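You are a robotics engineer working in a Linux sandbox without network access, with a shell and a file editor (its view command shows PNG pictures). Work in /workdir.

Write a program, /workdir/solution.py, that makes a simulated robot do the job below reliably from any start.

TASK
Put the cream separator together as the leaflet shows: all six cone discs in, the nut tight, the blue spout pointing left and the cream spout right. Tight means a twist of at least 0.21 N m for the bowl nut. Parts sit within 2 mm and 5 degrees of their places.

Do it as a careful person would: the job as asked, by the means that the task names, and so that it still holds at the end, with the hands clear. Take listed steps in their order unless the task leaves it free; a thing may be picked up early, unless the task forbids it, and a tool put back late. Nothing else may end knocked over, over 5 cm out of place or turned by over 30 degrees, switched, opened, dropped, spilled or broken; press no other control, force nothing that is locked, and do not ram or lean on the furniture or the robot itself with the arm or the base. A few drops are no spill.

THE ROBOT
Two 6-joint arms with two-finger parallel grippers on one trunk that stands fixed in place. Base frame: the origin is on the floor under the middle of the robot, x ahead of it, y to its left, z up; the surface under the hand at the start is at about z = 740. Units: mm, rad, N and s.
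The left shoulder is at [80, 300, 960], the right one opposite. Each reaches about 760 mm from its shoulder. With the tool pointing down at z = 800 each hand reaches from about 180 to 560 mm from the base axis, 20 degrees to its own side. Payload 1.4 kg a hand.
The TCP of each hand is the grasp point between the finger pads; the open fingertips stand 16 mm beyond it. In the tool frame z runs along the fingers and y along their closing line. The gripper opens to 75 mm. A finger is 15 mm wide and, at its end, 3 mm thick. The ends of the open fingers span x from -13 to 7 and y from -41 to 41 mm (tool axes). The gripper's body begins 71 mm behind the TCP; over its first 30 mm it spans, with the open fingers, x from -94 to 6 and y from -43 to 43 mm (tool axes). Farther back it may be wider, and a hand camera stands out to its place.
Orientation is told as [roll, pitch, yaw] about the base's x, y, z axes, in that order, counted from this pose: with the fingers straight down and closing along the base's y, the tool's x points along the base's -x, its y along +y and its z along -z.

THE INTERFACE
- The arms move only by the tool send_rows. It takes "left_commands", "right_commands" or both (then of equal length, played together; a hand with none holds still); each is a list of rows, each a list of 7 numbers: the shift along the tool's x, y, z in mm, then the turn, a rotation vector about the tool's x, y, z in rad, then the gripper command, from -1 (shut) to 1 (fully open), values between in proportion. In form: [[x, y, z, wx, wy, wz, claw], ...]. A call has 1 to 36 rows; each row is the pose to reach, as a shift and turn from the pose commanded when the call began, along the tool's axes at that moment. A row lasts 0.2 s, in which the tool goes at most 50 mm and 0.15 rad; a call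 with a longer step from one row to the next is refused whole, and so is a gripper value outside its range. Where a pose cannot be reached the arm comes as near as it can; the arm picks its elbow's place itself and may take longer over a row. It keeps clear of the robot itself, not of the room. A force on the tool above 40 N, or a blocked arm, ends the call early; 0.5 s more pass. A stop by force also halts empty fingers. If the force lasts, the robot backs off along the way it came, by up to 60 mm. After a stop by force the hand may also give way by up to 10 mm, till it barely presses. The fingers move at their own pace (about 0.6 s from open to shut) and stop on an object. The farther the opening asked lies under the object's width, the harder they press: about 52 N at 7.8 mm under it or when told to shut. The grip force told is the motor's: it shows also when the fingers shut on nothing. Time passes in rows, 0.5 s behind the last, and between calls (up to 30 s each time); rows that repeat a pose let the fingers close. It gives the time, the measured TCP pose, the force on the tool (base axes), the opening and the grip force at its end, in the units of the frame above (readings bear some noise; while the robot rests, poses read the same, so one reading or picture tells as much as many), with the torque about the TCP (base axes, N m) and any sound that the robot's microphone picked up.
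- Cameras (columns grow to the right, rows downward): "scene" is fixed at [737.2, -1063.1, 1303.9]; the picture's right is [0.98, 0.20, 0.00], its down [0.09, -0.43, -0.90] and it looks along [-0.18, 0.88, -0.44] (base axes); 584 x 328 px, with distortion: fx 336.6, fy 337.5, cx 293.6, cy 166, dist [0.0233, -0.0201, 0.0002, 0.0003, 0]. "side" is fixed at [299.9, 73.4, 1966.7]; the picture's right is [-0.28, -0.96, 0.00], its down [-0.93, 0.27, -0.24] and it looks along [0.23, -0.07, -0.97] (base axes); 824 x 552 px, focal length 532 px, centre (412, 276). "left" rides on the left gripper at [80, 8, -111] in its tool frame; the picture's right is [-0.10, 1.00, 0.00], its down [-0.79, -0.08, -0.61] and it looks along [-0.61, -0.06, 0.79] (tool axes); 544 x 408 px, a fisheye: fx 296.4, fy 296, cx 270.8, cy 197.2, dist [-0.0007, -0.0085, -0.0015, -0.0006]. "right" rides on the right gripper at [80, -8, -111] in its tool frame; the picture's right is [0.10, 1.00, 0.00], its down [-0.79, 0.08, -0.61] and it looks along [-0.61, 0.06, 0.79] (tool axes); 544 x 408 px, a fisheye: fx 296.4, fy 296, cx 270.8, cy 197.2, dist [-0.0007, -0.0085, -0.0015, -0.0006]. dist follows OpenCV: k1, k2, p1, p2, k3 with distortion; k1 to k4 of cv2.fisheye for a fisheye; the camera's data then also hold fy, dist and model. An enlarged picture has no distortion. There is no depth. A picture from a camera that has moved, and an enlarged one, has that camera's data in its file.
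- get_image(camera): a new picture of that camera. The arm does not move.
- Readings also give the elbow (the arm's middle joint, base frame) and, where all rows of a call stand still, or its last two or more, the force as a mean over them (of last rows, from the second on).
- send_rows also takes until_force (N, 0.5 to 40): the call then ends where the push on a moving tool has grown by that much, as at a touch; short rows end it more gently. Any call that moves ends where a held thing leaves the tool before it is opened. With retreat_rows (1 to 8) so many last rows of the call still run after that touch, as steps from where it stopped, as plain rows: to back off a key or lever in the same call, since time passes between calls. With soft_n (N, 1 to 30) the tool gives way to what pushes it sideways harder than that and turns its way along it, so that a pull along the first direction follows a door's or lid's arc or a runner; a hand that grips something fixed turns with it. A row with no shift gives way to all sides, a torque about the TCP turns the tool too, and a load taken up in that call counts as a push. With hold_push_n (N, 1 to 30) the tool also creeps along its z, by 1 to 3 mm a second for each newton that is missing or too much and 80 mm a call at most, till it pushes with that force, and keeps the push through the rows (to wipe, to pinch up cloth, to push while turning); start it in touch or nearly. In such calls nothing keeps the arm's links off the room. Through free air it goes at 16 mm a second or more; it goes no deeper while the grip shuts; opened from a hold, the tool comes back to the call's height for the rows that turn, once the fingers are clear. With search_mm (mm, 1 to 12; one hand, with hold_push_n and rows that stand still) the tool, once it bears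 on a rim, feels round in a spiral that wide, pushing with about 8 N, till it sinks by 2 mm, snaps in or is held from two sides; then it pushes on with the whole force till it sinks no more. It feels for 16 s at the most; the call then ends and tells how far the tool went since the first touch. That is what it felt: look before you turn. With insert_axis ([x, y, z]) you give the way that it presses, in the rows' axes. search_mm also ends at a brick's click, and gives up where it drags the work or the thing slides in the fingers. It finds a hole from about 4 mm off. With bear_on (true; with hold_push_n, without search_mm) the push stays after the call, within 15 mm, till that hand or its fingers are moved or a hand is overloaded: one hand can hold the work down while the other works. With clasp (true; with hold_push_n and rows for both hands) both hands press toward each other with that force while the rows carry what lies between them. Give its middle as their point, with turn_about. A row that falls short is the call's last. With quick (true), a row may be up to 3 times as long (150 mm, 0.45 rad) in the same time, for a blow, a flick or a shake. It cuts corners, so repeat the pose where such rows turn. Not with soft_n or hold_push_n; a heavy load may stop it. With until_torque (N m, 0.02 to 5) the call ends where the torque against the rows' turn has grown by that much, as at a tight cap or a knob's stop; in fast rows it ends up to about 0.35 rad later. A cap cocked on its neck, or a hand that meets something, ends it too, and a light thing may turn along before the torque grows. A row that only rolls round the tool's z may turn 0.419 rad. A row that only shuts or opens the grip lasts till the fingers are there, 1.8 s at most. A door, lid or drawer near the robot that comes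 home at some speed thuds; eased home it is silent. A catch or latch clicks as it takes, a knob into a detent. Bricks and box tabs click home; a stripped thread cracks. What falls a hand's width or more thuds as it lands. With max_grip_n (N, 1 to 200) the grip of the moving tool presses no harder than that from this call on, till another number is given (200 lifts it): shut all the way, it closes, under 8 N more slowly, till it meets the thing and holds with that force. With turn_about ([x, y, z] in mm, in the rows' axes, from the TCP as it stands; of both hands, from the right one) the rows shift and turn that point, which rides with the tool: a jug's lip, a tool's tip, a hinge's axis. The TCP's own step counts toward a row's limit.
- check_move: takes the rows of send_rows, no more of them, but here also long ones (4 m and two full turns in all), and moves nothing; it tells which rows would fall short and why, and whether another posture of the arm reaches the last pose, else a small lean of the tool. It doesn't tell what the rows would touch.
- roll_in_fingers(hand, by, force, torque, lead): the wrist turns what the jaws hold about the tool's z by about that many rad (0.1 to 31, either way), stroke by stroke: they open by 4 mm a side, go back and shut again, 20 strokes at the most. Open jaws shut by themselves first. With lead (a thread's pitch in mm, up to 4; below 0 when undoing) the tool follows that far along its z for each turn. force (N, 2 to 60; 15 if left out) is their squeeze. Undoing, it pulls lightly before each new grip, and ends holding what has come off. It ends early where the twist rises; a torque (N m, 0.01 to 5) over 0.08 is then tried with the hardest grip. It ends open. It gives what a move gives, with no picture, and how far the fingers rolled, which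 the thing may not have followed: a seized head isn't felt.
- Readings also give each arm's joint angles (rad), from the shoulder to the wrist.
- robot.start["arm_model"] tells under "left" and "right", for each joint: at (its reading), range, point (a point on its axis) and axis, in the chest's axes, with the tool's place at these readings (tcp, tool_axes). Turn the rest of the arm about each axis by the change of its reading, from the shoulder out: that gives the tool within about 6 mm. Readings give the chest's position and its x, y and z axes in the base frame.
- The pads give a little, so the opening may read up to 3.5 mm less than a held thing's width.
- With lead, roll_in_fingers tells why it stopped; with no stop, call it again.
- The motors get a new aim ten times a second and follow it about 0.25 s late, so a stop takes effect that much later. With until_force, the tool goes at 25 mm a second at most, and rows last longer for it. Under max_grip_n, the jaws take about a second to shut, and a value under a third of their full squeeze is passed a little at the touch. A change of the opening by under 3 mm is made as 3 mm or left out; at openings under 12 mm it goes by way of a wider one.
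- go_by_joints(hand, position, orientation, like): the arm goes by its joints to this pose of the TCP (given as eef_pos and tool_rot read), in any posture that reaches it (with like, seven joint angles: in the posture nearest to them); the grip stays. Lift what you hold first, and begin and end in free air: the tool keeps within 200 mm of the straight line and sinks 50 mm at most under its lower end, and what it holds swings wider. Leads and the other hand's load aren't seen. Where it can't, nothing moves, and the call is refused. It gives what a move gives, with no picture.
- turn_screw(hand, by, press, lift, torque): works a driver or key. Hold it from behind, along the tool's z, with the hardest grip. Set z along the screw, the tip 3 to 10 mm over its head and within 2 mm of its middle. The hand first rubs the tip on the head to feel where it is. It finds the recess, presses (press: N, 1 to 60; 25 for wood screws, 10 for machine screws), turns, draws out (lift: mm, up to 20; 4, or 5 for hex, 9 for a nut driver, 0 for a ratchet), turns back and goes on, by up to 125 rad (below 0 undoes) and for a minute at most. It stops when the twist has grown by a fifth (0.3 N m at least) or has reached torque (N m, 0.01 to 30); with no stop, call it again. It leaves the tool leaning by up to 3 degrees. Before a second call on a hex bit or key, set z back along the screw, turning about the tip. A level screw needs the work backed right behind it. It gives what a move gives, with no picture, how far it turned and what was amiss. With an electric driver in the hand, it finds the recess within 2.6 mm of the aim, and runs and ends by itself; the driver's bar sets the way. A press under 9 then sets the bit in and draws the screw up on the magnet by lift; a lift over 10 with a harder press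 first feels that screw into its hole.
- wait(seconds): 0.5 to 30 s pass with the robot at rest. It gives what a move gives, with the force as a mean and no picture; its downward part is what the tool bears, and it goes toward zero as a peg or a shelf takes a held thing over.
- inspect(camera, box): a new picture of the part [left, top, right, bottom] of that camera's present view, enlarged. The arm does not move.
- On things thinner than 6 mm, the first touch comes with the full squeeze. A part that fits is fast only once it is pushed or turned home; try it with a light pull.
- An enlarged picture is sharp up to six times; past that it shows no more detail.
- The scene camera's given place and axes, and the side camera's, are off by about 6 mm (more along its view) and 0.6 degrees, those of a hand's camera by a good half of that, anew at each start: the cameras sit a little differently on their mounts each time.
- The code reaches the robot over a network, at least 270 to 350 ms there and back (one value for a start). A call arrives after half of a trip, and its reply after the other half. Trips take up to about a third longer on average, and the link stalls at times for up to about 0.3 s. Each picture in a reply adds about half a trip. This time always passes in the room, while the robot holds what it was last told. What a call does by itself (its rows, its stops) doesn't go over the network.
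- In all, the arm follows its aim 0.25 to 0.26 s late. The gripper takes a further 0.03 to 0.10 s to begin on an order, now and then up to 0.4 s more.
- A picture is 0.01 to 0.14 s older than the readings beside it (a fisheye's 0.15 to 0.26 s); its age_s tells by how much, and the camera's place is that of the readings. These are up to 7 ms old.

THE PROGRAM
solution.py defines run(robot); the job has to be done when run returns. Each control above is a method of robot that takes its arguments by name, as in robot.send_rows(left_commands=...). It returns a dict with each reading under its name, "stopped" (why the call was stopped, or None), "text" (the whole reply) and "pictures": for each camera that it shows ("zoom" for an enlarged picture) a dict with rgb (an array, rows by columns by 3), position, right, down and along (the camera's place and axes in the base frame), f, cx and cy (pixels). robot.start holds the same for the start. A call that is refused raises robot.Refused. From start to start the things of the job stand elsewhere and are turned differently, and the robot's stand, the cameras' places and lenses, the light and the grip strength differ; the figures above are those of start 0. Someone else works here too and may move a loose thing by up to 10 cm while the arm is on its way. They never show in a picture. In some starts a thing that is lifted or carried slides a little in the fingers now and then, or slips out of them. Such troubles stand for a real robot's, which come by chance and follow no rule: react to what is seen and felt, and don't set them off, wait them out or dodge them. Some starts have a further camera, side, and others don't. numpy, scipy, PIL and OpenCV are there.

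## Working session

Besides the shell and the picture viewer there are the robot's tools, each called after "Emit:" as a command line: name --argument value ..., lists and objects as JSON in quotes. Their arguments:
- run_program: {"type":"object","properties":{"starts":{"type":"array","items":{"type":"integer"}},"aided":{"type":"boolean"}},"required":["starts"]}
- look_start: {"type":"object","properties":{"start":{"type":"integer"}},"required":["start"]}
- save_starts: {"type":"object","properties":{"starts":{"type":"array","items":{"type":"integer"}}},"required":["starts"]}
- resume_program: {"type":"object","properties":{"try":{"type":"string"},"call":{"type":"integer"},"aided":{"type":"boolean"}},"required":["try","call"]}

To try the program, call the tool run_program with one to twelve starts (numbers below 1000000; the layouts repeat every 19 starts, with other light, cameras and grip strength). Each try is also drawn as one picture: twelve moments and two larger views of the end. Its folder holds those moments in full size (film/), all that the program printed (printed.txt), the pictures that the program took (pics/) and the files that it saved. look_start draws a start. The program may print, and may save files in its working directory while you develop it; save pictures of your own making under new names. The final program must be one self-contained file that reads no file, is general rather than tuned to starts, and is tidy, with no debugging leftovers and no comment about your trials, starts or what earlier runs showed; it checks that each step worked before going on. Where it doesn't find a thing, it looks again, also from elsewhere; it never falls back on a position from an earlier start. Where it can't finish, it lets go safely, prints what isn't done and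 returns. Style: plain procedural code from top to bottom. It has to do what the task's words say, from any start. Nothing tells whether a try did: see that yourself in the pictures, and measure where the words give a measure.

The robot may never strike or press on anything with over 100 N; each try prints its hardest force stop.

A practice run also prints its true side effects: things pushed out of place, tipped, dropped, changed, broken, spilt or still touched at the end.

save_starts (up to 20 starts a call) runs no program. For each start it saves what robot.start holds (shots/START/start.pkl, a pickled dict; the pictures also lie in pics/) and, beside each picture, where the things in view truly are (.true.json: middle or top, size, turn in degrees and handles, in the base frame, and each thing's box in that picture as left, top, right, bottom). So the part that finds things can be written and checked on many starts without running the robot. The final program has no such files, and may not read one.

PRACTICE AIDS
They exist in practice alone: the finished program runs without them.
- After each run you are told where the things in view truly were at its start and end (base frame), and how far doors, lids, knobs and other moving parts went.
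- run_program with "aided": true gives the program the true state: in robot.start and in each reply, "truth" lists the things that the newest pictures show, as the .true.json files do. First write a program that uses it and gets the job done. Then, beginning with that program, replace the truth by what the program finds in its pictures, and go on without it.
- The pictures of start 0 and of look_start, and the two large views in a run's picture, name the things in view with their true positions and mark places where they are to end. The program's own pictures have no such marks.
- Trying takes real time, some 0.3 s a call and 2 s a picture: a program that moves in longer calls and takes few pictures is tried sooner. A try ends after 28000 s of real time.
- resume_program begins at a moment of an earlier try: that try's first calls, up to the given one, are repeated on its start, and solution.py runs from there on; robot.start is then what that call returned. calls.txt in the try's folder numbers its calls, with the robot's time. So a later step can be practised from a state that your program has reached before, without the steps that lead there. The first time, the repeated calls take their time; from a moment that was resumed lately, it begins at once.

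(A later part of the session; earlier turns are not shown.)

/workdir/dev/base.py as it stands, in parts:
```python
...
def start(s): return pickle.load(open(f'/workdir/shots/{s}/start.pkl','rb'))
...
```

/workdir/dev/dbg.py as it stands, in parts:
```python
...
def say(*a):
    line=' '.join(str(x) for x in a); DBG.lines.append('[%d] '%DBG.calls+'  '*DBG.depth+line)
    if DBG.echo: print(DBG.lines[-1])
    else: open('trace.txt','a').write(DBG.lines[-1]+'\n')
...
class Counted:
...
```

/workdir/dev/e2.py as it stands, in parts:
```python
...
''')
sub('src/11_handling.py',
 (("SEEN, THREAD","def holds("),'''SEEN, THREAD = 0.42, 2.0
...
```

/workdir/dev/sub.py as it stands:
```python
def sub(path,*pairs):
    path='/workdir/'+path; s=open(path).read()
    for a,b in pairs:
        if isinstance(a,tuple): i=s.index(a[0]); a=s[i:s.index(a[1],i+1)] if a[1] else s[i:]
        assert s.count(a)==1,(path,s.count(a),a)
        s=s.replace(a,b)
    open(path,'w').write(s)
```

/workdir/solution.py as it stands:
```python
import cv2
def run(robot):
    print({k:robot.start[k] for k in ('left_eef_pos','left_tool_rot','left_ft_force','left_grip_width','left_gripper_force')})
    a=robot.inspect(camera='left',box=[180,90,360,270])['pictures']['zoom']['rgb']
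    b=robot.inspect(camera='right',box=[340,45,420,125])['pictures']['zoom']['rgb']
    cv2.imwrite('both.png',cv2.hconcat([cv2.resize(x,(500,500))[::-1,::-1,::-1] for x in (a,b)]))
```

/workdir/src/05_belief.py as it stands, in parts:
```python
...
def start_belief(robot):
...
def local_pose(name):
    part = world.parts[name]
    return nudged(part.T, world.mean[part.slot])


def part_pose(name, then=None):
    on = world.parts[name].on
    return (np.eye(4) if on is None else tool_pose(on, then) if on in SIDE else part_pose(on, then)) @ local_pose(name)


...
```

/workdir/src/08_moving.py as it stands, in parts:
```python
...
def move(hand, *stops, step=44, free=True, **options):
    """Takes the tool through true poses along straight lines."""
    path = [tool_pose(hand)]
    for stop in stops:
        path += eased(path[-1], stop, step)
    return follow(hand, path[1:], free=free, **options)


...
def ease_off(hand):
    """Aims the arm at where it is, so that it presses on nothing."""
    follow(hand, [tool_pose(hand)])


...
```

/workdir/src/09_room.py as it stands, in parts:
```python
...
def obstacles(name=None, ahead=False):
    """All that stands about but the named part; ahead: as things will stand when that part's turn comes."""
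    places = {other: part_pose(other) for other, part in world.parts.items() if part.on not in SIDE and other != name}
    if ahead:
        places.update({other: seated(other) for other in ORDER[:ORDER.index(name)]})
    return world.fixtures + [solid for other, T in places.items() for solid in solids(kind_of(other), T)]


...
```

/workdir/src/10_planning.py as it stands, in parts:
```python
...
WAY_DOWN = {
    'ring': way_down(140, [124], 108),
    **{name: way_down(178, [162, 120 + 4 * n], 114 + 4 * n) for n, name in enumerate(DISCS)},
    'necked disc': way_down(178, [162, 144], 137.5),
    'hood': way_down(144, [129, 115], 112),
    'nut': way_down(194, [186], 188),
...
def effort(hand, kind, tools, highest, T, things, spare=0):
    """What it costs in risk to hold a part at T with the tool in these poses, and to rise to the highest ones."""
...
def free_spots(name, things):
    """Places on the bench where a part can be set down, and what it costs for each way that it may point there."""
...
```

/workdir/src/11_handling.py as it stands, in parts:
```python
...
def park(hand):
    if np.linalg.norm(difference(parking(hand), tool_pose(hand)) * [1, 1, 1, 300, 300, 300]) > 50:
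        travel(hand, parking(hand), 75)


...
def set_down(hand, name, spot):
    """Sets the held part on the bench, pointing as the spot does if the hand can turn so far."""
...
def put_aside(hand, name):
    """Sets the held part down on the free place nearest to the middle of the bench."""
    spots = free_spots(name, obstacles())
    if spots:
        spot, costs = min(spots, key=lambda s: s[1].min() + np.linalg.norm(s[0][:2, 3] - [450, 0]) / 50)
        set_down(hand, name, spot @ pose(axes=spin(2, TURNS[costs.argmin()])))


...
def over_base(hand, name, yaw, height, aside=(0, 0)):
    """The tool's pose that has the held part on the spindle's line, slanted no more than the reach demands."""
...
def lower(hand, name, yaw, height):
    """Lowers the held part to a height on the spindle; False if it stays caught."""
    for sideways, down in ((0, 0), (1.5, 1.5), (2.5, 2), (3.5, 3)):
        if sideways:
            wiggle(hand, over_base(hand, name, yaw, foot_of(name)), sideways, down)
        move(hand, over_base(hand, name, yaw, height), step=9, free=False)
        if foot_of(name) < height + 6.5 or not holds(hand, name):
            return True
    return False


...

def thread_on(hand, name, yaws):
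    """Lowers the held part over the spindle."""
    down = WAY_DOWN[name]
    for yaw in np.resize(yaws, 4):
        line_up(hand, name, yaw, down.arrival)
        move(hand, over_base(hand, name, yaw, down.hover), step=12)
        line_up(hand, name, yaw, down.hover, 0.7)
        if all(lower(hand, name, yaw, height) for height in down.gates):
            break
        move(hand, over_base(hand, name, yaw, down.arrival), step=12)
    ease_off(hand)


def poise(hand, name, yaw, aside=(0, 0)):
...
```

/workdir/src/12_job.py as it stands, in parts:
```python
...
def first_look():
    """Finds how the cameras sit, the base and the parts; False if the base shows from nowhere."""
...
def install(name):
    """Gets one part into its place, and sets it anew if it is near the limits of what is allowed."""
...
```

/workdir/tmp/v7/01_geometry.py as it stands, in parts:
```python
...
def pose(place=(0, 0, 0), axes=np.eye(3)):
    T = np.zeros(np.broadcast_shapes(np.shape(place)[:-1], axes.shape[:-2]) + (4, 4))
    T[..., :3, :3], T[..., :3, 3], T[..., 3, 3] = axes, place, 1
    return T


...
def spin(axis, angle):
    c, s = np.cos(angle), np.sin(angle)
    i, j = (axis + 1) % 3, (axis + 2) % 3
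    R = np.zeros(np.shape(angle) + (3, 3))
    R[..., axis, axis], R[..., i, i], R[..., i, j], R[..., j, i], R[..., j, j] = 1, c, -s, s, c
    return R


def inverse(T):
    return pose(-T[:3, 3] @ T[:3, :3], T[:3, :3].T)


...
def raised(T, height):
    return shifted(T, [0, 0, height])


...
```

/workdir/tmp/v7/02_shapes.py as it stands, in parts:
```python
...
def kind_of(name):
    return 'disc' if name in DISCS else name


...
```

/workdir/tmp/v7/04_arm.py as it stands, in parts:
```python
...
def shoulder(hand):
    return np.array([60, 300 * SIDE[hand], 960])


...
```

```bash
cd /workdir; cat > /tmp/e.py <<'EOF'
from sub import sub
sub('src/11_handling.py',
('''    """Lowers the held part to a height on the spindle; False if it stays caught."""
    for sideways, down in ((0, 0), (1.5, 1.5), (2.5, 2), (3.5, 3)):
''','''    """Lowers the held part to a height on the spindle; False if it stays caught. A disc on the spindle's top is
    nudged only once, as more would work it out of the fingers."""
    on_top = name in DISCS and height == WAY_DOWN[name].gates[0]
    for sideways, down in ((0, 0), (1.5, 1.5), (2.5, 2), (3.5, 3))[:2 if on_top else 4]:
'''),
('''    """Lowers the held part over the spindle."""
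''','''    """Lowers the held part over the spindle; False if a disc stays caught, which swings it round in the fingers."""
'''),
('''            break
        move(hand, over_base(hand, name, yaw, down.arrival), step=12)
    ease_off(hand)
''','''            break
        move(hand, over_base(hand, name, yaw, down.arrival + 20 * (name in DISCS)), step=12)
        if name in DISCS:
            return False
    ease_off(hand)
    return True
'''),
('''        thread_on(hand, name, yaws)
    else:
''','''        if not thread_on(hand, name, yaws):
            put_aside(hand, name)
            return False
    else:
'''))
EOF
cd dev && PYTHONPATH=. python /tmp/e.py; cd ..; sed -n 75,200p src/10_planning.py; cat dev/mk.sh; cat dev/full.py | head -80; cat dev/nosave.py; sed -n 95,154p src/09_room.py
```

```text
def slanted(kind, T, grips, angle):
    """The tool's poses for grips on a part at T, tilted further by the angle about the part's hole or its foot."""
    tools, pivot = T @ grips, carry_points(T, [0, 0, HEIGHT[kind] if kind in ON_SPINDLE else 0])
    yaw = np.arctan2(tools[..., 1, 2], tools[..., 0, 2])
    return pose(pivot, spin(2, yaw) @ spin(1, -angle) @ spin(2, -yaw)) @ shifted(tools, -pivot)


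def effort(hand, kind, tools, highest, T, things, spare=0):
    """What it costs in risk to hold a part at T with the tool in these poses, and to rise to the highest ones."""
    margin = np.minimum(reach_margin(hand, tools), reach_margin(hand, highest)) + spare
    tips, rest = hand_balls(hand, GRIP[kind].opening)
    others = [(shape, P) for shape, P in things
              if shape == 'bar' or shape != 'board' and np.linalg.norm(P[:2, 3] - T[:2, 3]) > 15]
    for poses in (tools, raised(tools, 35), raised(tools, 70)):
        near = margin > 0
        room = np.minimum(gap(poses[near], rest, things), gap(poses[near], tips, others, walls=False))
        margin[near] = np.minimum(margin[near], room - (1 if kind == 'float' else 4) + spare)
    return np.where(margin > 0, 6 / np.maximum(margin, 1e-3), np.inf) + 0.5 * joints_for(hand, tools)[0][..., 4] ** 2


def bench_effort(name, T, grips, things):
    """The effort of each hand's grips on a part at T; shallow grips cost more."""
    kind, tools = kind_of(name), T @ grips
    way = GRIP[kind]
    depth = (way.top - (grips @ np.r_[FINGER_CORNER, 1])[..., 2]) / (way.top - max(way.low, 0.3))
    shallow = np.where(depth > 0.45, 6 * np.maximum(0, 1 - depth), np.inf)
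    return np.array([effort(hand, kind, tools, raised(tools, 30), T, things) for hand in SIDE]) + shallow


def base_effort(hand, name, grips, things, spare=0):
    """The effort of setting a part on the base with these grips."""
    kind, down, yaw = kind_of(name), WAY_DOWN[name], POINTING.get(name, 0.0)
    T, above = on_axis([down.seat, *down.gates][-1], yaw), on_axis(down.arrival, yaw)
    costs = []
    for slant in {0.0, GRIP[kind].slant / 2, GRIP[kind].slant}:
        tools, highest = slanted(kind, T, grips, slant), slanted(kind, above, grips, slant + 4 * DEG)
        costs.append(effort(hand, kind, tools, highest, T, things, spare) + 0.1 * slant / DEG)
    return np.min(costs, 0)


def tube_effort(name, grips):
    """Rules out each hand's grips on a spout that come too near its tube."""
    if name not in POINTING:
        return np.zeros((2, *grips.shape[:2]))
    room = [gap(grips, np.vstack(hand_balls(hand, GRIP[name].opening)), [('tube', TUBE)], walls=False) for hand in SIDE]
    return np.where(np.array(room) > 8, 0, np.inf)


def free_spots(name, things):
    """Places on the bench where a part can be set down, and what it costs for each way that it may point there."""
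    kind = kind_of(name)
    balls, found = part_balls(kind, np.eye(4)), []
    for spot in GRID[::4, ::4].reshape(-1, 2):
        if cv2.pointPolygonTest(world.bench, tuple(spot), True) > 0.8 * RADIUS[kind]:
            turns = TURNS if name in POINTING else np.zeros(1)
            room = gap(pose([*spot, TABLE], spin(2, turns)), balls, things, walls=False) - 6
            if room.max() > 0:
                found.append((pose([*spot, TABLE]), np.where(room > 0, 6 / np.maximum(room, 1e-3), np.inf) + 0 * TURNS))
    return found


def plan(name):
    """The next move toward the base: a hand, its grip on the part, and the place on the bench where it is to go first
    (None for the base). Going by way of the bench turns a spout round, passes a part to the other hand, or gets it
    out of a corner before the parts that come earlier shut it in."""
    kind, T, now, then = kind_of(name), upright(part_pose(name)), obstacles(name), obstacles(name, ahead=True)
    grips = grips_of(kind, T[2, 3] < BOARD_TOP + 6 or world.parts[name].on == 'base' and kind in ('ring', 'disc'))
    own = tube_effort(name, grips)
    direct = 2 * np.array([base_effort(hand, name, grips, then) for hand in SIDE])
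    direct = own + (direct if name in POINTING else direct.min(2, keepdims=True))
    costs, targets = bench_effort(name, T, grips, then) + direct, np.full(own.shape, None)
    picking = bench_effort(name, T, grips, now) + own
    awkward = costs.min() > (1e3 if world.parts[name].on == 'base' else 6)
    spots = free_spots(name, now) if awkward and np.isfinite(picking).any() else []
    if spots:
        steps = range(len(TURNS))
        places = [spot @ pose(axes=spin(2, yaw)) for spot, _ in spots for yaw in TURNS]
        placing, taking = [np.stack([np.roll(efforts, -k, -1) + own for k in steps], 1).reshape(-1, *own.shape)
                           for efforts in (np.array([bench_effort(name, spot, grips, things) for spot, _ in spots])
                                           for things in (now, then))]
        holding = direct
        for _ in range(3):
            onward = 3 + (taking + holding).min((1, 2, 3)) + np.ravel([cost for _, cost in spots])
            relay = placing + onward[:, None, None, None]
            holding = np.minimum(direct, relay.min(0))
        targets = np.where(picking + relay.min(0) < costs, relay.argmin(0), None)
        costs = np.minimum(costs, picking + relay.min(0))
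    best = np.unravel_index(np.argmin(costs), own.shape)
    if not np.isfinite(costs[best]):
        return None
    return SimpleNamespace(hand=list(SIDE)[best[0]], grip=grips[best[1:]], cost=costs[best],
                           spot=None if targets[best] is None else places[targets[best]])


def far_holds(kind):
    """Holds for drawing a part nearer: the tool's pose in the part's frame, the opening, and a cost. The fingers
    pinch the part short of its middle, or, shut, hook over the near side of its rim."""
    way, found = GRIP[kind], []
    for tilt in way.tilts[-3:] if kind != 'chamber' else []:
        for side in (1, -1) if way.wall else (0,):
            T = grip_pose(kind, tilt, side, True)
            corner = carry_points(T, FINGER_CORNER)
            depth = min(11, way.top - corner[2])
            for share in (0, 0.15, 0.3, 0.45) if depth > 5 else ():
                ends = -share * (way.wall or way.width / 2) - np.array([0, depth * np.tan(tilt)])
                across = np.sqrt(np.maximum(0, way.wall ** 2 - ends ** 2))
                shift = np.array([ends[0], side * across.mean(), way.top - depth]) - corner
                found.append((shifted(T, shift), min(75, way.opening + np.ptp(across)), 10 * share))
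    if kind in ('chamber', *POINTING):
        tips, rim = hand_balls('left', 0)[0], SECTION[kind][np.abs(SECTION[kind][:, 1] - way.top) < 1, 0][1]
        for tilt in np.arange(40, 76, 5) * DEG:
            for roll in np.array([-105, -80, -55, 0, 55, 80, 105]) * DEG:
                axes = tool_axes(tilt, 0) @ spin(2, roll)
                for inset in (8, 13, 18):
                    places = np.array([[inset - rim, 0, way.top - depth] for depth in range(-8, 12)])
                    tools = pose(places - axes @ [1, 0, 15], axes)
                    free = np.argmax(np.r_[gap(tools, tips, [(kind, np.eye(4))], walls=False), -1] < 0)
                    found.append((tools[free - 1], 0, 10 / max(1, free - 7) + 12 / inset))
    return found


def plan_drawing(name, distance):
    """The hand, hold and opening that best draw a part by that distance toward the robot; None if there are none."""
    kind, T, things = kind_of(name), upright(part_pose(name)), obstacles(name)
#!/bin/bash
cd /workdir
cat src/[0-9]*.py dev/dbg.py "$@" > solution.py
# ---- tracing of the whole job
DBG.save=True
def _pl(r,name):
    if r is not None:
        G=upright(part_pose(name))@r.grip; say('PLAN',name,r.hand,'tilt %.0f head %.0f cost %.1f'%(np.arccos(-G[2,2])/DEG,np.arctan2(G[1,2],G[0,2])/DEG,r.cost),'spot',None if r.spot is None else short(r.spot),'slack %.0f'%joints_for(r.hand,G)[1])
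    else: say('PLAN',name,'NONE')
watched('plan',_pl)
watched('set_grip',lambda r,h,o,f=200: o==0 and tell(h,'gripped'))
watched('lower',lambda r,h,n,y,z: tell(h,'lowered %s to %.0f is %.1f off %s lean %.1f'%(r,z,foot_of(n),part_pose(n)[:2,3]-on_axis(foot_of(n))[:2,3],lean_of(part_pose(n))/DEG)))
_follow=follow
def follow(hand,path,forces=None,opening=None,free=False,**o):
    r=_follow(hand,path,forces,opening,free,**o)
    if forces is not None: tell(hand,('stroke' if o else 'wiggled')+' %s'%r)
    return r
def _si(r,h,n,T):
    say('SITS',n,'%.2f'%miss(n),*((local_pose(n)[:3,3],'lean %.1f yaw %.1f'%(lean_of(local_pose(n))/DEG,yaw_of(local_pose(n))/DEG)) if n in world.parts else ()))
    if DBG.truth: say('TRUTH',' | '.join('%s %s z%.0f t%s%s'%(k,T[:2,3],T[2,3],t['tilt'],' y%s'%t['yaw'] if 'spout' in k or k=='nut' else '') for k,T,t in true_things(DBG.truth) if np.linalg.norm(T[:2,3]-part_pose('base')[:2,3])<25 and (k==kind_of(n) or k in('hood','nut','necked disc') or ORDER.index(n)>10>1 and k not in('disc','ring'))),'axis',on_axis(WAY_DOWN[n].seat)[:3,3])
    if ORDER.index(n)>10: say('STACK',*[local_pose(o)[:2,3] for o in ORDER[10:] if o in world.parts and world.parts[o].on=='base'])
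watched('check_seat',_si)
def _held(tag,n):
    T=inverse(part_pose('base'))@part_pose(n); say(tag,n,T[:3,3],'axis',T[:2,2]/DEG,*(['yaw %.1f'%(yaw_of(T)/DEG)] if n in POINTING else []))
watched('line_up',lambda r,h,n,*a:_held('lined',n))
_let_go=let_go
def let_go(h,n): _held('LETGO',n); _let_go(h,n)
watched('plan_drawing',lambda r,n,d:say('DRAW',n,short(r),*(() if r is None else ('tilt %.0f'%(np.arccos(-r.grip[2,2])/DEG),'from',part_pose(n)[:3,3]))))
def _ti(r):
    if DBG.truth: say('TRUTH',[t for t in DBG.truth if 'nut' in t['name']])
watched('tighten',_ti)
watched('ring_offset',lambda r,h:say('RING',h,r)); watched('plan_pressing',lambda r,o:say('PRESS',short(r)))
watched('dip',lambda r,h,T:_held('dip',held_by(h)))
watched('poise',lambda r,h,n,*a:(_held('poised',n),say('opening',opening_for(n))))
watched('sink',lambda r,h,d:_held('sunk %.0f'%d,held_by(h)))
watched('turn_spout',lambda r,n,v:DBG.quiet or say('TURNED',n,v.argmax()*2,'%.2f %.2f'%(v.max(),v[0])))
def _ro(r,h,g,o):
    poses=np.array([T for a,b in zip([tool_pose(h)]+r,r) for T in between(a,b,15,0.1)]); n=held_by(h); balls=np.vstack(hand_balls(h,o)+((part_balls(kind_of(n),local_pose(n)),) if n else ()))
    g=gap(poses,balls,obstacles()); m=reach_margin(h,poses).min()
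    if g.min()<10 or m<0: say('route',h[0],[tuple(T[:3,3].round().astype(int).tolist()) for T in r],'gap %.0f (ends %.0f %.0f) reach %.1f'%(g.min(),g[0],g[-1],m))
watched('route',_ro)
for n in ('take','set_on','set_down','tighten','find_again','draw_near','make_ready','put_aside','cup_near'): traced(n)
traced('first_look',quiet=True,after=lambda r:say('missing',[n for n in ORDER if n not in world.parts]))
traced('find_missing',quiet=True)
traced('install',before=lambda n:(checkpoint(n+' clock %.0f'%DBG.clock)))
_run=run
def run(robot):
    t0=time.strftime('%H:%M'); _run(Counted(robot)); say('END clock',DBG.clock); print('calls',DBG.calls,'clock',DBG.clock,'wall',t0,time.strftime('%H:%M'))
_pin=pin
def pin(n,h):
    a=local_pose(n); _pin(n,h)
    if world.parts[n].on=='base' and ORDER.index(n)>9: say('PIN',n,a[:3,3]-[0,0,h],a[:2,2]/DEG,'>',local_pose(n)[:2,3])
traced('find_tube',after=lambda r,n:say('TUBE',world.tube_seen))
_run2=run
def run(robot):
    _run2(robot)
    import resource; say('PEAK',resource.getrusage(0).ru_maxrss//1024)
    say('FINAL',*['%s %s'%(o,local_pose(o)[:2,3]) for o in ORDER[10:] if o in world.parts and world.parts[o].on=='base'])
watched('gauge',lambda r,h,ns:say('gauge',*[x[0] for x in h],ns[-1],None if r is None else np.round(r,2).tolist()))
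traced('centre')
_anchor=anchor
def anchor(h):
    a=world.arms[h]; before=a.read; _anchor(h); d=difference(a.read,before); say('ANCHOR',h,'moved',d[:3],d[3:]/DEG,'adrift',a.adrift)
DBG.save=False
traced('set_upright'); traced('find_fallen',quiet=True,after=lambda r,p,n:say('FALLEN',n,*((part_pose(n)[:3,3],'lean %.0f az %.0f'%(lean_of(part_pose(n))/DEG,np.arctan2(part_pose(n)[1,2],part_pose(n)[0,2])/DEG)) if n in world.parts else ('none',))))
    tries = shifted(T, np.arange(least, 300, 10)[:, None] * way / np.linalg.norm(way))
    return tries[np.argmax(joints_for(hand, tries)[1] > 6)]


def overhang(name, tools):
    """For each of the tool's poses, how far the held part juts out past what is known of the bench."""
    places = (tools @ local_pose(name))[:, :2, 3]
    return np.array([RADIUS[kind_of(name)] - cv2.pointPolygonTest(world.bench, tuple(xy), True) for xy in places])


def route(hand, goal, opening):
    """The stops on the way to a pose that best keeps the hand and its load off all things, within reach, and the load
    over the bench."""
    start, name, things = tool_pose(hand), held_by(hand), obstacles()
    balls = np.vstack(hand_balls(hand, opening))
    if name:
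        balls = np.vstack([balls, part_balls(kind_of(name), local_pose(name))])
    ways = [[goal]]
    for height in np.arange(min(start[2, 3], goal[2, 3]) + 30, 1140, 40):
        for pull in (0, 30, 90):
            stops = [drawn_in(hand, raised(T, max(0, height - T[2, 3])), pull) for T in (start, goal)]
            ways.append([T for T, end in zip(stops, (start, goal)) if not np.allclose(T, end)] + [goal])
            joints = joints_for(hand, np.array(stops))[0]
            if np.ptp(joints[:, 5]) > 100 * DEG:
                ways.append([stops[0], shifted(forward(joints.mean(0)), shoulder(hand)), stops[1], goal])
    best, least, tightest, dice = None, np.inf, 0, np.random.default_rng(0)
    for k in range(len(ways) + 300):
        if k >= len(ways) and tightest > 10:
            break
        way = ways[k] if k < len(ways) else varied(start, best, dice)
        poses = np.array([T for a, b in zip([start] + way, way) for T in between(a, b, 12, 0.08)])
        margin, jut = reach_margin(hand, poses), overhang(name, poses) if name else np.zeros(1)
        cost = 0.8 * len(poses) + 5 * len(way) + 30 * np.sum(np.maximum(0, -margin))
        cost += np.sum(np.clip(jut, 0, 40) ** 2) / 60
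        if cost < least:
            room = gap(poses, balls, things)
            cost += np.sum(np.maximum(0, 30 - room) ** 2 / 30 + 50 * np.maximum(0, 7 - room))
        if cost < least:
            best, least, tightest = way, cost, min(room.min(), 12 + 4 * margin.min(), 35 - jut.max())
    return best


def varied(start, way, dice):
    """A way with one of its stops shifted and turned at random, or with a stop more."""
    way, k = list(way), dice.integers(len(way))
    if k == len(way) - 1 or len(way) < 4 and dice.random() < 0.3:
        before = ([start] + way)[k]
        way.insert(k, nudged(before, difference(way[k], before) * dice.random()))
    way[k] = nudged(way[k], dice.normal(size=6) * [40, 40, 30, 0, 0, 0.2] * dice.choice([0.4, 1]))
    return way


def travel(hand, goal, opening=None):
    if world.arms[hand].adrift:
        anchor(hand)
    heavy = held_by(hand) and WEIGHT[kind_of(held_by(hand))] > 1
    way = route(hand, goal, world.arms[hand].opening if opening is None else opening)
    return move(hand, *way, step=30 if heavy else 44, opening=opening)
```

```bash
cd /workdir; cat > dev/catch.py <<'EOF'
_low=lower; _ob=over_base; INJ={'aside':np.zeros(2),'done':set()}
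def over_base(hand,name,yaw,height,aside=(0,0)): return _ob(hand,name,yaw,height,np.array(aside)+INJ['aside'])
def lower(hand,name,yaw,height):
    if name in DISCS and height==WAY_DOWN[name].gates[0] and name not in INJ['done']:
        INJ['done'].add(name)
        out=(part_pose('base')[:3,3]-shoulder(hand))[:2]; out/=np.linalg.norm(out)
        k=(DISCS.index(name)+INJ['k'])%3
        INJ['aside']=[6*out,-6*out,6*np.array([-out[1],out[0]])][k]
        say('INJECT',name,['out','in','side'][k])
        move(hand,over_base(hand,name,yaw,178),step=9)
    r=_low(hand,name,yaw,height); INJ['aside']=np.zeros(2)
    return r
def run(robot):
    robot=Counted(robot); start_belief(robot); first_look()
    INJ['k']=int(abs(robot.start['left_eef_pos'][0])*10)%3
    for n in DISCS[:2]:
        print(n,install(n))
    for h in SIDE: park(h)
EOF
dev/mk.sh dev/full.py dev/nosave.py dev/catch.py; python -m py_compile solution.py
```

```text
(no output)
```

Emit:
run_program --starts '[206,191,200,197,205]' --aided true

```text
start 206: the program ran to its end; ended at 281 s after 104 calls; force stops 0; side effects: none; picture: runs/068_start206/film.png
truly, at the start (base frame, mm): sealing ring middle [460.0, 315.0, 762.0], turned -90.0 degrees; cone disc middle [460.0, 227.0, 769.0], turned -90.0 degrees; cone disc middle [459.0, 139.0, 769.0], turned -90.0 degrees; cone disc middle [458.0, 51.0, 769.0], turned -90.0 degrees; cone disc middle [550.0, 315.0, 769.0], turned -90.0 degrees; cone disc middle [550.0, 227.0, 769.0], turned -90.0 degrees; cone disc middle [549.0, 139.0, 769.0], turned -90.0 degrees; necked disc middle [548.0, 51.0, 778.0], turned -90.0 degrees; bowl hood middle [504.0, -50.0, 773.0], turned -74.0 degrees; milk spout middle [703.0, 119.0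, 770.0], turned -74.0 degrees; cream spout middle [499.0, -261.0, 761.0], turned -88.0 degrees; float chamber middle [687.0, -230.0, 768.0], turned 79.0 degrees; float middle [523.0, -422.0, 752.0], turned 68.0 degrees; milk can middle [713.0, -546.0, 783.0], turned 29.0 degrees; bowl nut middle [418.0, -70.0, 746.0], turned -66.0 degrees; peg board middle [504.0, 183.0, 760.0], turned -90.0 degrees
truly, at the end (base frame, mm): sealing ring middle [460.0, 315.0, 762.0], turned -90.0 degrees; cone disc middle [459.0, 227.0, 769.0], turned -90.0 degrees; cone disc middle [645.0, -100.0, 863.0], turned -141.0 degrees; cone disc middle [645.0, -100.0, 867.0], turned -112.0 degrees; cone disc middle [550.0, 315.0, 769.0], turned -90.0 degrees; cone disc middle [549.0, 227.0, 769.0], turned -90.0 degrees; cone disc middle [549.0, 139.0, 769.0], turned -90.0 degrees; necked disc middle [548.0, 51.0, 778.0], turned -90.0 degrees; bowl hood middle [504.0, -50.0, 773.0], turned -74.0 degrees; milk spout middle [703.0, 119.0, 770.0], turned -74.0 degrees; cream spout middle [499.0, -261.0, 761.0], turned -88.0 degrees; float chamber middle [687.0, -230.0, 768.0], turned 79.0 degrees; float middle [523.0, -422.0, 752.0], turned 68.0 degrees; milk can middle [713.0, -546.0, 783.0], turned 29.0 degrees; bowl nut middle [418.0, -70.0, 746.0], turned -66.0 degrees; peg board middle [504.0, 183.0, 760.0], turned -90.0 degrees
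truly, parts that move: separator crank turns from 0 (shut) to 360 (open) degrees: -0 at the start, -0 to -0 on the way, -0 at the end
disc 1 True
disc 2 True

start 191: the program ran to its end; ended at 299 s after 109 calls; force stops 0; side effects: none; picture: runs/068_start191/film.png
truly, at the start (base frame, mm): sealing ring middle [478.0, 301.0, 762.0], turned -96.0 degrees; cone disc middle [469.0, 213.0, 769.0], turned -96.0 degrees; cone disc middle [461.0, 125.0, 769.0], turned -96.0 degrees; cone disc middle [452.0, 38.0, 769.0], turned -96.0 degrees; cone disc middle [568.0, 292.0, 769.0], turned -96.0 degrees; cone disc middle [559.0, 204.0, 769.0], turned -96.0 degrees; cone disc middle [550.0, 117.0, 769.0], turned -96.0 degrees; necked disc middle [541.0, 29.0, 778.0], turned -96.0 degrees; bowl hood middle [502.0, -100.0, 773.0], turned -138.0 degrees; milk spout middle [705.0, 67.0, 770.0], turned 84.0 degrees; cream spout middle [554.0, -289.0, 761.0], turned -96.0 degrees; float chamber middle [805.0, -247.0, 768.0], turned 73.0 degrees; float middle [515.0, -559.0, 752.0], turned 7.0 degrees; milk can middle [701.0, -527.0, 783.0], turned 81.0 degrees; bowl nut middle [409.0, -176.0, 746.0], turned -9.0 degrees; peg board middle [510.0, 165.0, 760.0], turned -96.0 degrees
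truly, at the end (base frame, mm): sealing ring middle [478.0, 301.0, 762.0], turned -96.0 degrees; cone disc middle [469.0, 213.0, 769.0], turned -96.0 degrees; cone disc middle [645.0, -150.0, 867.0], turned -133.0 degrees; cone disc middle [645.0, -149.0, 863.0], turned -123.0 degrees; cone disc middle [568.0, 292.0, 769.0], turned -96.0 degrees; cone disc middle [559.0, 204.0, 769.0], turned -96.0 degrees; cone disc middle [550.0, 117.0, 769.0], turned -96.0 degrees; necked disc middle [541.0, 29.0, 778.0], turned -96.0 degrees; bowl hood middle [502.0, -100.0, 773.0], turned -138.0 degrees; milk spout middle [705.0, 67.0, 770.0], turned 84.0 degrees; cream spout middle [554.0, -289.0, 761.0], turned -96.0 degrees; float chamber middle [805.0, -247.0, 768.0], turned 73.0 degrees; float middle [515.0, -559.0, 752.0], turned 7.0 degrees; milk can middle [701.0, -527.0, 783.0], turned 81.0 degrees; bowl nut middle [409.0, -176.0, 746.0], turned -9.0 degrees; peg board middle [510.0, 165.0, 760.0], turned -96.0 degrees
truly, parts that move: separator crank turns from 0 (shut) to 360 (open) degrees: -0 at the start, -0 to -0 on the way, -0 at the end
disc 1 True
disc 2 True

start 200: the program ran to its end; ended at 272 s after 101 calls; force stops 0; side effects: none; picture: runs/068_start200/film.png
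truly, at the start (base frame, mm): sealing ring middle [456.0, 461.0, 762.0], turned -90.0 degrees; cone disc middle [457.0, 373.0, 769.0], turned -90.0 degrees; cone disc middle [458.0, 285.0, 769.0], turned -90.0 degrees; cone disc middle [458.0, 197.0, 769.0], turned -90.0 degrees; cone disc middle [546.0, 461.0, 769.0], turned -90.0 degrees; cone disc middle [547.0, 373.0, 769.0], turned -90.0 degrees; cone disc middle [548.0, 285.0, 769.0], turned -90.0 degrees; necked disc middle [548.0, 197.0, 778.0], turned -90.0 degrees; bowl hood middle [503.0, 70.0, 773.0], turned 68.0 degrees; milk spout middle [684.0, 337.0, 770.0], turned 96.0 degrees; cream spout middle [537.0, -179.0, 761.0], turned 88.0 degrees; float chamber middle [765.0, -99.0, 768.0], turned -141.0 degrees; float middle [557.0, -413.0, 752.0], turned -176.0 degrees; milk can middle [762.0, -344.0, 783.0], turned 96.0 degrees; bowl nut middle [419.0, 37.0, 746.0], turned 126.0 degrees; peg board middle [502.0, 329.0, 760.0], turned -90.0 degrees
truly, at the end (base frame, mm): sealing ring middle [456.0, 461.0, 762.0], turned -90.0 degrees; cone disc middle [645.0, 50.0, 863.0], turned -147.0 degrees; cone disc middle [645.0, 50.0, 867.0], turned -104.0 degrees; cone disc middle [458.0, 197.0, 769.0], turned -90.0 degrees; cone disc middle [546.0, 461.0, 769.0], turned -90.0 degrees; cone disc middle [547.0, 373.0, 769.0], turned -90.0 degrees; cone disc middle [548.0, 285.0, 769.0], turned -90.0 degrees; necked disc middle [548.0, 197.0, 778.0], turned -90.0 degrees; bowl hood middle [503.0, 70.0, 773.0], turned 68.0 degrees; milk spout middle [684.0, 337.0, 770.0], turned 96.0 degrees; cream spout middle [537.0, -179.0, 761.0], turned 88.0 degrees; float chamber middle [765.0, -99.0, 768.0],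 turned -141.0 degrees; float middle [557.0, -413.0, 752.0], turned -176.0 degrees; milk can middle [762.0, -344.0, 783.0], turned 96.0 degrees; bowl nut middle [419.0, 37.0, 746.0], turned 126.0 degrees; peg board middle [502.0, 329.0, 760.0], turned -90.0 degrees
truly, parts that move: separator crank turns from 0 (shut) to 360 (open) degrees: -0 at the start, -0 to -0 on the way, -0 at the end
disc 1 True
disc 2 True

start 197: the program ran to its end; ended at 285 s after 104 calls; force stops 0; side effects: none; picture: runs/068_start197/film.png
truly, at the start (base frame, mm): sealing ring middle [450.0, 340.0, 762.0], turned -92.0 degrees; cone disc middle [448.0, 252.0, 769.0], turned -92.0 degrees; cone disc middle [445.0, 164.0, 769.0], turned -92.0 degrees; cone disc middle [442.0, 76.0, 769.0], turned -92.0 degrees; cone disc middle [540.0, 337.0, 769.0], turned -92.0 degrees; cone disc middle [538.0, 249.0, 769.0], turned -92.0 degrees; cone disc middle [535.0, 161.0, 769.0], turned -92.0 degrees; necked disc middle [532.0, 73.0, 778.0], turned -92.0 degrees; bowl hood middle [491.0, -71.0, 773.0], turned 93.0 degrees; milk spout middle [719.0, 139.0, 770.0], turned -21.0 degrees; cream spout middle [490.0, -244.0, 761.0], turned -77.0 degrees; float chamber middle [713.0, -163.0, 768.0], turned 143.0 degrees; float middle [457.0, -412.0, 752.0], turned -147.0 degrees; milk can middle [730.0, -448.0, 783.0], turned 102.0 degrees; bowl nut middle [421.0, -34.0, 746.0], turned -98.0 degrees; peg board middle [491.0, 206.0, 760.0], turned -92.0 degrees
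truly, at the end (base frame, mm): sealing ring middle [450.0, 340.0, 762.0], turned -92.0 degrees; cone disc middle [448.0, 252.0, 769.0], turned -92.0 degrees; cone disc middle [645.0, -50.0, 867.0], turned -78.0 degrees; cone disc middle [645.0, -50.0, 863.0], turned -110.0 degrees; cone disc middle [540.0, 337.0, 769.0], turned -92.0 degrees; cone disc middle [538.0, 249.0, 769.0], turned -92.0 degrees; cone disc middle [535.0, 161.0, 769.0], turned -92.0 degrees; necked disc middle [532.0, 73.0, 778.0], turned -92.0 degrees; bowl hood middle [491.0, -71.0, 773.0], turned 93.0 degrees; milk spout middle [719.0, 139.0, 770.0], turned -21.0 degrees; cream spout middle [491.0, -243.0, 761.0], turned -74.0 degrees; float chamber middle [713.0, -163.0, 768.0], turned 143.0 degrees; float middle [457.0, -412.0, 752.0], turned -147.0 degrees; milk can middle [730.0, -448.0, 783.0], turned 102.0 degrees; bowl nut middle [421.0, -34.0, 746.0], turned -98.0 degrees; peg board middle [491.0, 206.0, 760.0], turned -92.0 degrees
truly, parts that move: separator crank turns from 0 (shut) to 360 (open) degrees: -0 at the start, -0 to -0 on the way, -0 at the end
disc 1 True
disc 2 True

start 205: the program ran to its end; ended at 274 s after 99 calls; force stops 0; side effects: none; picture: runs/068_start205/film.png
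truly, at the start (base frame, mm): sealing ring middle [471.0, 361.0, 762.0], turned -93.0 degrees; cone disc middle [466.0, 273.0, 769.0], turned -93.0 degrees; cone disc middle [462.0, 186.0, 769.0], turned -93.0 degrees; cone disc middle [458.0, 98.0, 769.0], turned -93.0 degrees; cone disc middle [561.0, 357.0, 769.0], turned -93.0 degrees; cone disc middle [556.0, 269.0, 769.0], turned -93.0 degrees; cone disc middle [552.0, 181.0, 769.0], turned -93.0 degrees; necked disc middle [548.0, 93.0, 778.0], turned -93.0 degrees; bowl hood middle [467.0, -4.0, 773.0], turned -101.0 degrees; milk spout middle [704.0, 206.0, 770.0], turned -108.0 degrees; cream spout middle [500.0, -237.0, 761.0], turned -90.0 degrees; float chamber middle [706.0, -194.0, 768.0], turned 79.0 degrees; float middle [478.0, -410.0, 752.0], turned -14.0 degrees; milk can middle [744.0, -400.0, 783.0], turned 98.0 degrees; bowl nut middle [529.0, -99.0, 746.0], turned -150.0 degrees; peg board middle [509.0, 227.0, 760.0], turned -93.0 degrees
truly, at the end (base frame, mm): sealing ring middle [471.0, 361.0, 762.0], turned -93.0 degrees; cone disc middle [466.0, 273.0, 769.0], turned -93.0 degrees; cone disc middle [645.0, -50.0, 867.0], turned -69.0 degrees; cone disc middle [645.0, -50.0, 863.0], turned -86.0 degrees; cone disc middle [561.0, 357.0, 769.0], turned -93.0 degrees; cone disc middle [556.0, 269.0, 769.0], turned -93.0 degrees; cone disc middle [552.0, 181.0, 769.0], turned -93.0 degrees; necked disc middle [548.0, 93.0, 778.0], turned -93.0 degrees; bowl hood middle [467.0, -4.0, 773.0], turned -101.0 degrees; milk spout middle [704.0, 206.0, 770.0], turned -108.0 degrees; cream spout middle [503.0, -241.0, 761.0], turned -93.0 degrees; float chamber middle [706.0, -194.0,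 768.0], turned 79.0 degrees; float middle [478.0, -410.0, 752.0], turned -14.0 degrees; milk can middle [744.0, -400.0, 783.0], turned 98.0 degrees; bowl nut middle [529.0, -99.0, 746.0], turned -150.0 degrees; peg board middle [509.0, 227.0, 760.0], turned -93.0 degrees
truly, parts that move: separator crank turns from 0 (shut) to 360 (open) degrees: -0 at the start, -0 to -0 on the way, -0 at the end
disc 1 True
disc 2 True
```

```bash
cd /workdir; for s in 206 191 200 197 205; do echo == $s; grep -n "INJECT\|lowered\|put_aside\|PLAN\|find_again\|LETGO" runs/068_start$s/trace.txt | cut -c1-190; done
```

```text
== 206
10:[16]     PLAN disc 1 right tilt 48 head 60 cost 1.0 spot None slack 89
31:[35]     INJECT disc 1 out
33:[39]     lowered False to 162 is 175.7 off [8.4 3.6] lean 1.8 r tcp [648.4 -98.4 923.8] open 58.2 F [1.2 0.1 3.5]
34:[40]     > put_aside right disc 1
36:[42]         LETGO disc 1 [-185.1  -18.4    9.6] axis [-0.1  0.1]
39:[44]     PLAN disc 1 right tilt 48 head -0 cost 1.9 spot None slack 229
62:[65]     lowered True to 162 is 161.7 off [-2.8 -1.3] lean 0.4 r tcp [ 636.1 -103.4  918.5] open 59.2 F [-3.6 -1.7 -0.4]
63:[66]     lowered True to 120 is 121.6 off [0.  0.1] lean 0.5 r tcp [ 639.  -102.   878.3] open 59.2 F [0.9 0.1 0.7]
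64:[67]     LETGO disc 1 [ -0.1  -0.3 120.7] axis [ 0.1 -0. ]
76:[71]     PLAN disc 2 right tilt 48 head 40 cost 0.9 spot None slack 153
101:[93]     INJECT disc 2 in
103:[97]     lowered True to 162 is 162.1 off [-4.9 -1.9] lean 1.1 r tcp [ 634.3 -103.8  910.1] open 58.9 F [ 3.2  1.3 -0.1]
104:[98]     lowered True to 124 is 125.2 off [-2.6 -0.1] lean 0.1 r tcp [ 637.  -101.9  873.2] open 58.9 F [-2.9 -0.6  0.8]
105:[99]     LETGO disc 2 [ -2.5  -0.6 125.4] axis [ 0.4 -0. ]
== 191
10:[16]     PLAN disc 1 right tilt 48 head 40 cost 0.8 spot None slack 183
31:[37]     INJECT disc 1 side
33:[41]     lowered True to 162 is 162.6 off [-1.2  1.7] lean 0.6 r tcp [ 637.9 -150.5  912.4] open 59.2 F [-1.4 -0.6 -0.1]
34:[42]     lowered True to 120 is 121.8 off [ 0.7 -1. ] lean 0.6 r tcp [ 639.8 -153.3  871.6] open 59.2 F [0.1 0.5 1.2]
35:[43]     LETGO disc 1 [  0.9  -1.4 122.1] axis [-0.4  0.4]
47:[47]     PLAN disc 2 right tilt 48 head 60 cost 0.9 spot None slack 111
72:[68]     INJECT disc 2 out
74:[72]     lowered False to 162 is 172.5 off [8.5 2.7] lean 1.6 r tcp [ 647.1 -149.8  920.8] open 59.2 F [0.5 0.2 2.9]
75:[73]     > put_aside right disc 2
77:[75]         LETGO disc 2 [-205.9   89.8    7.1] axis [ 0.3 -0. ]
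80:[77]     PLAN disc 2 right tilt 45 head -0 cost 1.0 spot None slack 215
107:[102]     lowered True to 162 is 161.0 off [-2.1 -0.9] lean 0.1 r tcp [ 636.9 -153.7  917.5] open 58.0 F [-0.5  0.   0.9]
108:[103]     lowered True to 124 is 126.6 off [-0.2 -0.3] lean 0.1 r tcp [ 638.8 -153.   883. ] open 58.0 F [-0.2  0.1  1.2]
109:[104]     LETGO disc 2 [  0.1  -1.3 127.1] axis [ 0. -0.]
== 200
10:[16]     PLAN disc 1 left tilt 51 head 20 cost 1.3 spot None slack 305
31:[33]     INJECT disc 1 out
33:[37]     lowered False to 162 is 172.2 off [ 8.3 -2.6] lean 1.1 l tcp [645.   50.1 920.1] open 59.1 F [ 2.7 -0.5  4. ]
34:[38]     > put_aside left disc 1
36:[40]         LETGO disc 1 [-181.9  -72.6   10.5] axis [0.2 0.4]
39:[42]     PLAN disc 1 left tilt 48 head -30 cost 1.5 spot None slack 176
61:[60]     lowered True to 162 is 162.7 off [ 0.5 -0.4] lean 0.6 l tcp [637.2  52.8 919.2] open 58.3 F [ 3.  -0.7  0.6]
62:[61]     lowered True to 120 is 122.4 off [ 0.8 -1.8] lean 0.8 l tcp [637.8  51.4 878.9] open 58.1 F [ 3.  -2.   0.8]
63:[62]     LETGO disc 1 [  1.3  -0.9 122.4] axis [-0.5  0.4]
75:[66]     PLAN disc 2 left tilt 51 head -10 cost 1.0 spot None slack 313
100:[90]     INJECT disc 2 in
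102:[94]     lowered True to 162 is 166.2 off [-0.7  1.5] lean 2.1 l tcp [637.5  53.6 914.6] open 58.3 F [ 3.7 -1.1 -0.3]
103:[95]     lowered True to 124 is 123.8 off [-0.7  1.3] lean 0.5 l tcp [638.   53.3 872.4] open 58.3 F [-2.5  1.4 -0.9]
104:[96]     LETGO disc 2 [ -0.3   1.2 125.3] axis [-0.1 -0.1]
== 197
10:[16]     PLAN disc 1 right tilt 51 head 40 cost 1.3 spot None slack 154
31:[34]     INJECT disc 1 side
33:[38]     lowered True to 162 is 161.3 off [-3.5  1. ] lean 0.3 r tcp [634.2 -49.8 910. ] open 59.1 F [-3.4 -1.3  0.1]
34:[39]     lowered True to 120 is 119.9 off [ 0.5 -1.2] lean 0.1 r tcp [638.2 -51.9 868.6] open 59.1 F [-2.2 -1.2  0. ]
35:[40]     LETGO disc 1 [  0.4  -1.  120.1] axis [0.1 0.2]
47:[44]     PLAN disc 2 right tilt 51 head 60 cost 1.3 spot None slack 84
79:[67]     INJECT disc 2 out
81:[71]     lowered False to 162 is 174.2 off [9.4 3.4] lean 1.9 r tcp [644.9 -49.  919.8] open 58.2 F [-3.7 -1.9  0.1]
82:[72]     > put_aside right disc 2
84:[74]         LETGO disc 2 [ -58.2 -112.4   26. ] axis [-0.3  0.1]
87:[76]     PLAN disc 2 right tilt 38 head 19 cost 5.3 spot None slack 94
114:[97]     lowered True to 162 is 162.3 off [ 1.1 -0.2] lean 8.8 r tcp [638.1 -51.4 918.3] open 58.2 F [-3.9 -2.1 -0.3]
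115:[98]     lowered True to 124 is 130.2 off [2.5 1.1] lean 6.8 r tcp [640.2 -49.9 886.5] open 58.1 F [-1.7  0.1 -0.1]
116:[99]     LETGO disc 2 [  2.6   1.1 128.5] axis [-6.1 -2.4]
== 205
10:[16]     PLAN disc 1 right tilt 51 head 20 cost 1.1 spot None slack 125
31:[38]     INJECT disc 1 side
33:[42]     lowered True to 162 is 162.2 off [-2.8  2.3] lean 0.6 r tcp [638.7 -52.1 912.7] open 59.2 F [0.2 0.3 0.9]
34:[43]     lowered True to 120 is 121.8 off [0.5 0.4] lean 0.5 r tcp [642.  -54.  872.3] open 59.2 F [0.6 0.2 0.9]
35:[44]     LETGO disc 1 [ -0.3   0.6 121.7] axis [-0.3  0.1]
47:[48]     PLAN disc 2 right tilt 51 head 60 cost 1.0 spot None slack 70
72:[65]     INJECT disc 2 out
74:[69]     lowered False to 162 is 171.9 off [7.8 4. ] lean 1.2 r tcp [648.6 -50.9 922. ] open 58.9 F [-0.4  0.3  2.4]
75:[70]     > put_aside right disc 2
77:[72]         LETGO disc 2 [-179.5  -42.5   15.9] axis [-2.1 -1.3]
80:[74]     PLAN disc 2 right tilt 48 head 1 cost 2.4 spot None slack 222
106:[92]     lowered True to 162 is 161.7 off [0.1 0.2] lean 0.3 r tcp [638.3 -55.8 917.9] open 58.7 F [1.1 1.4 0.6]
107:[93]     lowered True to 124 is 126.8 off [-0.6  0.4] lean 0.3 r tcp [637.8 -55.6 883. ] open 58.6 F [-3.3 -1.8 -0.7]
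108:[94]     LETGO disc 2 [ -0.3   0.3 126.7] axis [-0.1 -0.1]
```

```bash
cd /workdir; cat > /tmp/e.py <<'EOF'
from sub import sub
sub('src/11_handling.py',
('''    """Sets the held part down on the free place nearest to the middle of the bench."""
    spots = free_spots(name, obstacles())
    if spots:
        spot, costs = min(spots, key=lambda s: s[1].min() + np.linalg.norm(s[0][:2, 3] - [450, 0]) / 50)
        set_down(hand, name, spot @ pose(axes=spin(2, TURNS[costs.argmin()])))
''','''    """Sets the held part down on a free place near the middle of the bench, where the hand has room, too."""
    things, choices = obstacles(), []
    for spot, costs in free_spots(name, things):
        places = spot @ pose(axes=spin(2, TURNS))
        tools = raised(places, 5) @ inverse(local_pose(name))
        costs = costs + np.minimum(50, effort(hand, kind_of(name), tools, raised(tools, 30), spot, things))
        choices.append((costs.min() + np.linalg.norm(spot[:2, 3] - [450, 0]) / 50, places[costs.argmin()]))
    if choices:
        set_down(hand, name, min(choices, key=lambda choice: choice[0])[1])
'''))
EOF
cd dev && PYTHONPATH=. python /tmp/e.py; cd ..; sed -i "s/k=(DISCS.index(name)+INJ\['k'\])%3/k=0/" dev/catch.py; grep -n "k=0" dev/catch.py; dev/mk.sh dev/full.py dev/nosave.py dev/catch.py; python -m py_compile solution.py; sed -n 1,60p src/09_room.py
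```

```text
7:        k=0
# ---------------------------------------------------------------- room to move
# The hand and what it holds are covered with balls (x, y, z, radius); all else is turned shapes.

FAR, CELL = 80.0, 0.5


def distance_map(section):
    """The distance to a turned shape, by height and radius."""
    outside = np.ones((int((190 + 2 * FAR) / CELL), int((90 + FAR) / CELL)), np.uint8)
    cv2.fillPoly(outside, [np.round((section[:, :2] + [0, FAR]) / CELL).astype(np.int32)], 0)
    return cv2.distanceTransform(outside, cv2.DIST_L2, cv2.DIST_MASK_PRECISE) * CELL


DISTANCE = {shape: distance_map(section) for shape, section in SECTION.items()}


def hand_balls(hand, opening):
    """The balls round the fingertips, and those round the rest of the hand."""
    z = np.array([14, 7, 0, -7, -14, -23, -33, -44, -56])
    half = np.interp(-z, -FINGER_OUTER[:, 2], FINGER_OUTER[:, 1]) / 2
    front = np.interp(-z, [-15, 3, 24, 62], [-4.6, -19.5, -32.2, -58]) + 0.7 * half
    back = 6.7 - 0.7 * half
    fingers = np.vstack([np.c_[x, sign * (opening / 2 + half), z, half]
                         for x in (front, (front + back) / 2, back) for sign in (1, -1)])
    body = [(x, y, depth, 6) for x in (0, -30, -60, -88) for y in (-37, -18, 0, 18, 37) for depth in (-72, -95)]
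    camera = [(x, y * SIDE[hand], depth, 0) for x in (80, 100) for y in (-3, 8, 19) for depth in (-106, -128)]
    wrist = [(60, 0, -125, 14), (30, 0, -130, 14), (-44, 0, -125, 32), (-44, 0, -160, 34), (-95, 0, -180, 42),
             (-44, 0, -200, 42), (-44, 0, -240, 42)]
    return fingers[fingers[:, 2] > -15], np.vstack([fingers[fingers[:, 2] <= -15], body, camera, wrist])


def part_balls(kind, T):
    rings = [carry_points(place, circle(r, z, int(r / 2.5) + 1)) for shape, place in solids(kind, T)
             for r, z, _ in np.vstack([SECTION[shape], (SECTION[shape][1:] + SECTION[shape][:-1]) / 2])]
    points = np.vstack(rings)
    points = points[np.unique(np.round(points / 12), axis=0, return_index=True)[1]]
    return np.c_[points, np.full(len(points), 2)]


def note_fixtures():
    """Takes from the first look where the pegs and the crank stand, and how far the bench is known to extend."""
    base = part_pose('base')[:3, 3]
    world.fixtures = [('crank', pose(base + [57, 0, 0])), ('handle', pose(base + [0, 0, 18], spin(1, np.pi / 2)))]
    pegs = {name: np.r_[part_pose(name)[:2, 3], TABLE] for name in ON_BOARD
            if name in world.parts and part_pose(name)[2, 3] > BOARD_TOP + 6}
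    for name, place in pegs.items():
        world.fixtures += [('board', pose(place)), ('peg', pose(place))]
        if name == 'ring' and len(pegs) > 1:
            way = sorted((other - place for other in pegs.values()), key=np.linalg.norm)[1]
            for angle in np.arctan2(way[1], way[0]) + np.arange(4) * np.pi / 2:
                world.fixtures.append(('bar', pose(place + [0, 0, 16], spin(2, angle) @ spin(1, np.pi / 2))))
    feet = [carry_points(part_pose(name), circle(RADIUS[part.kind], 0, 12)) for name, part in world.parts.items()]
    world.bench = cv2.convexHull(np.vstack(feet)[:, :2].astype(np.float32))


def obstacles(name=None, ahead=False):
    """All that stands about but the named part; ahead: as things will stand when that part's turn comes."""
    places = {other: part_pose(other) for other, part in world.parts.items() if part.on not in SIDE and other != name}
    if ahead:
        places.update({other: seated(other) for other in ORDER[:ORDER.index(name)]})
```

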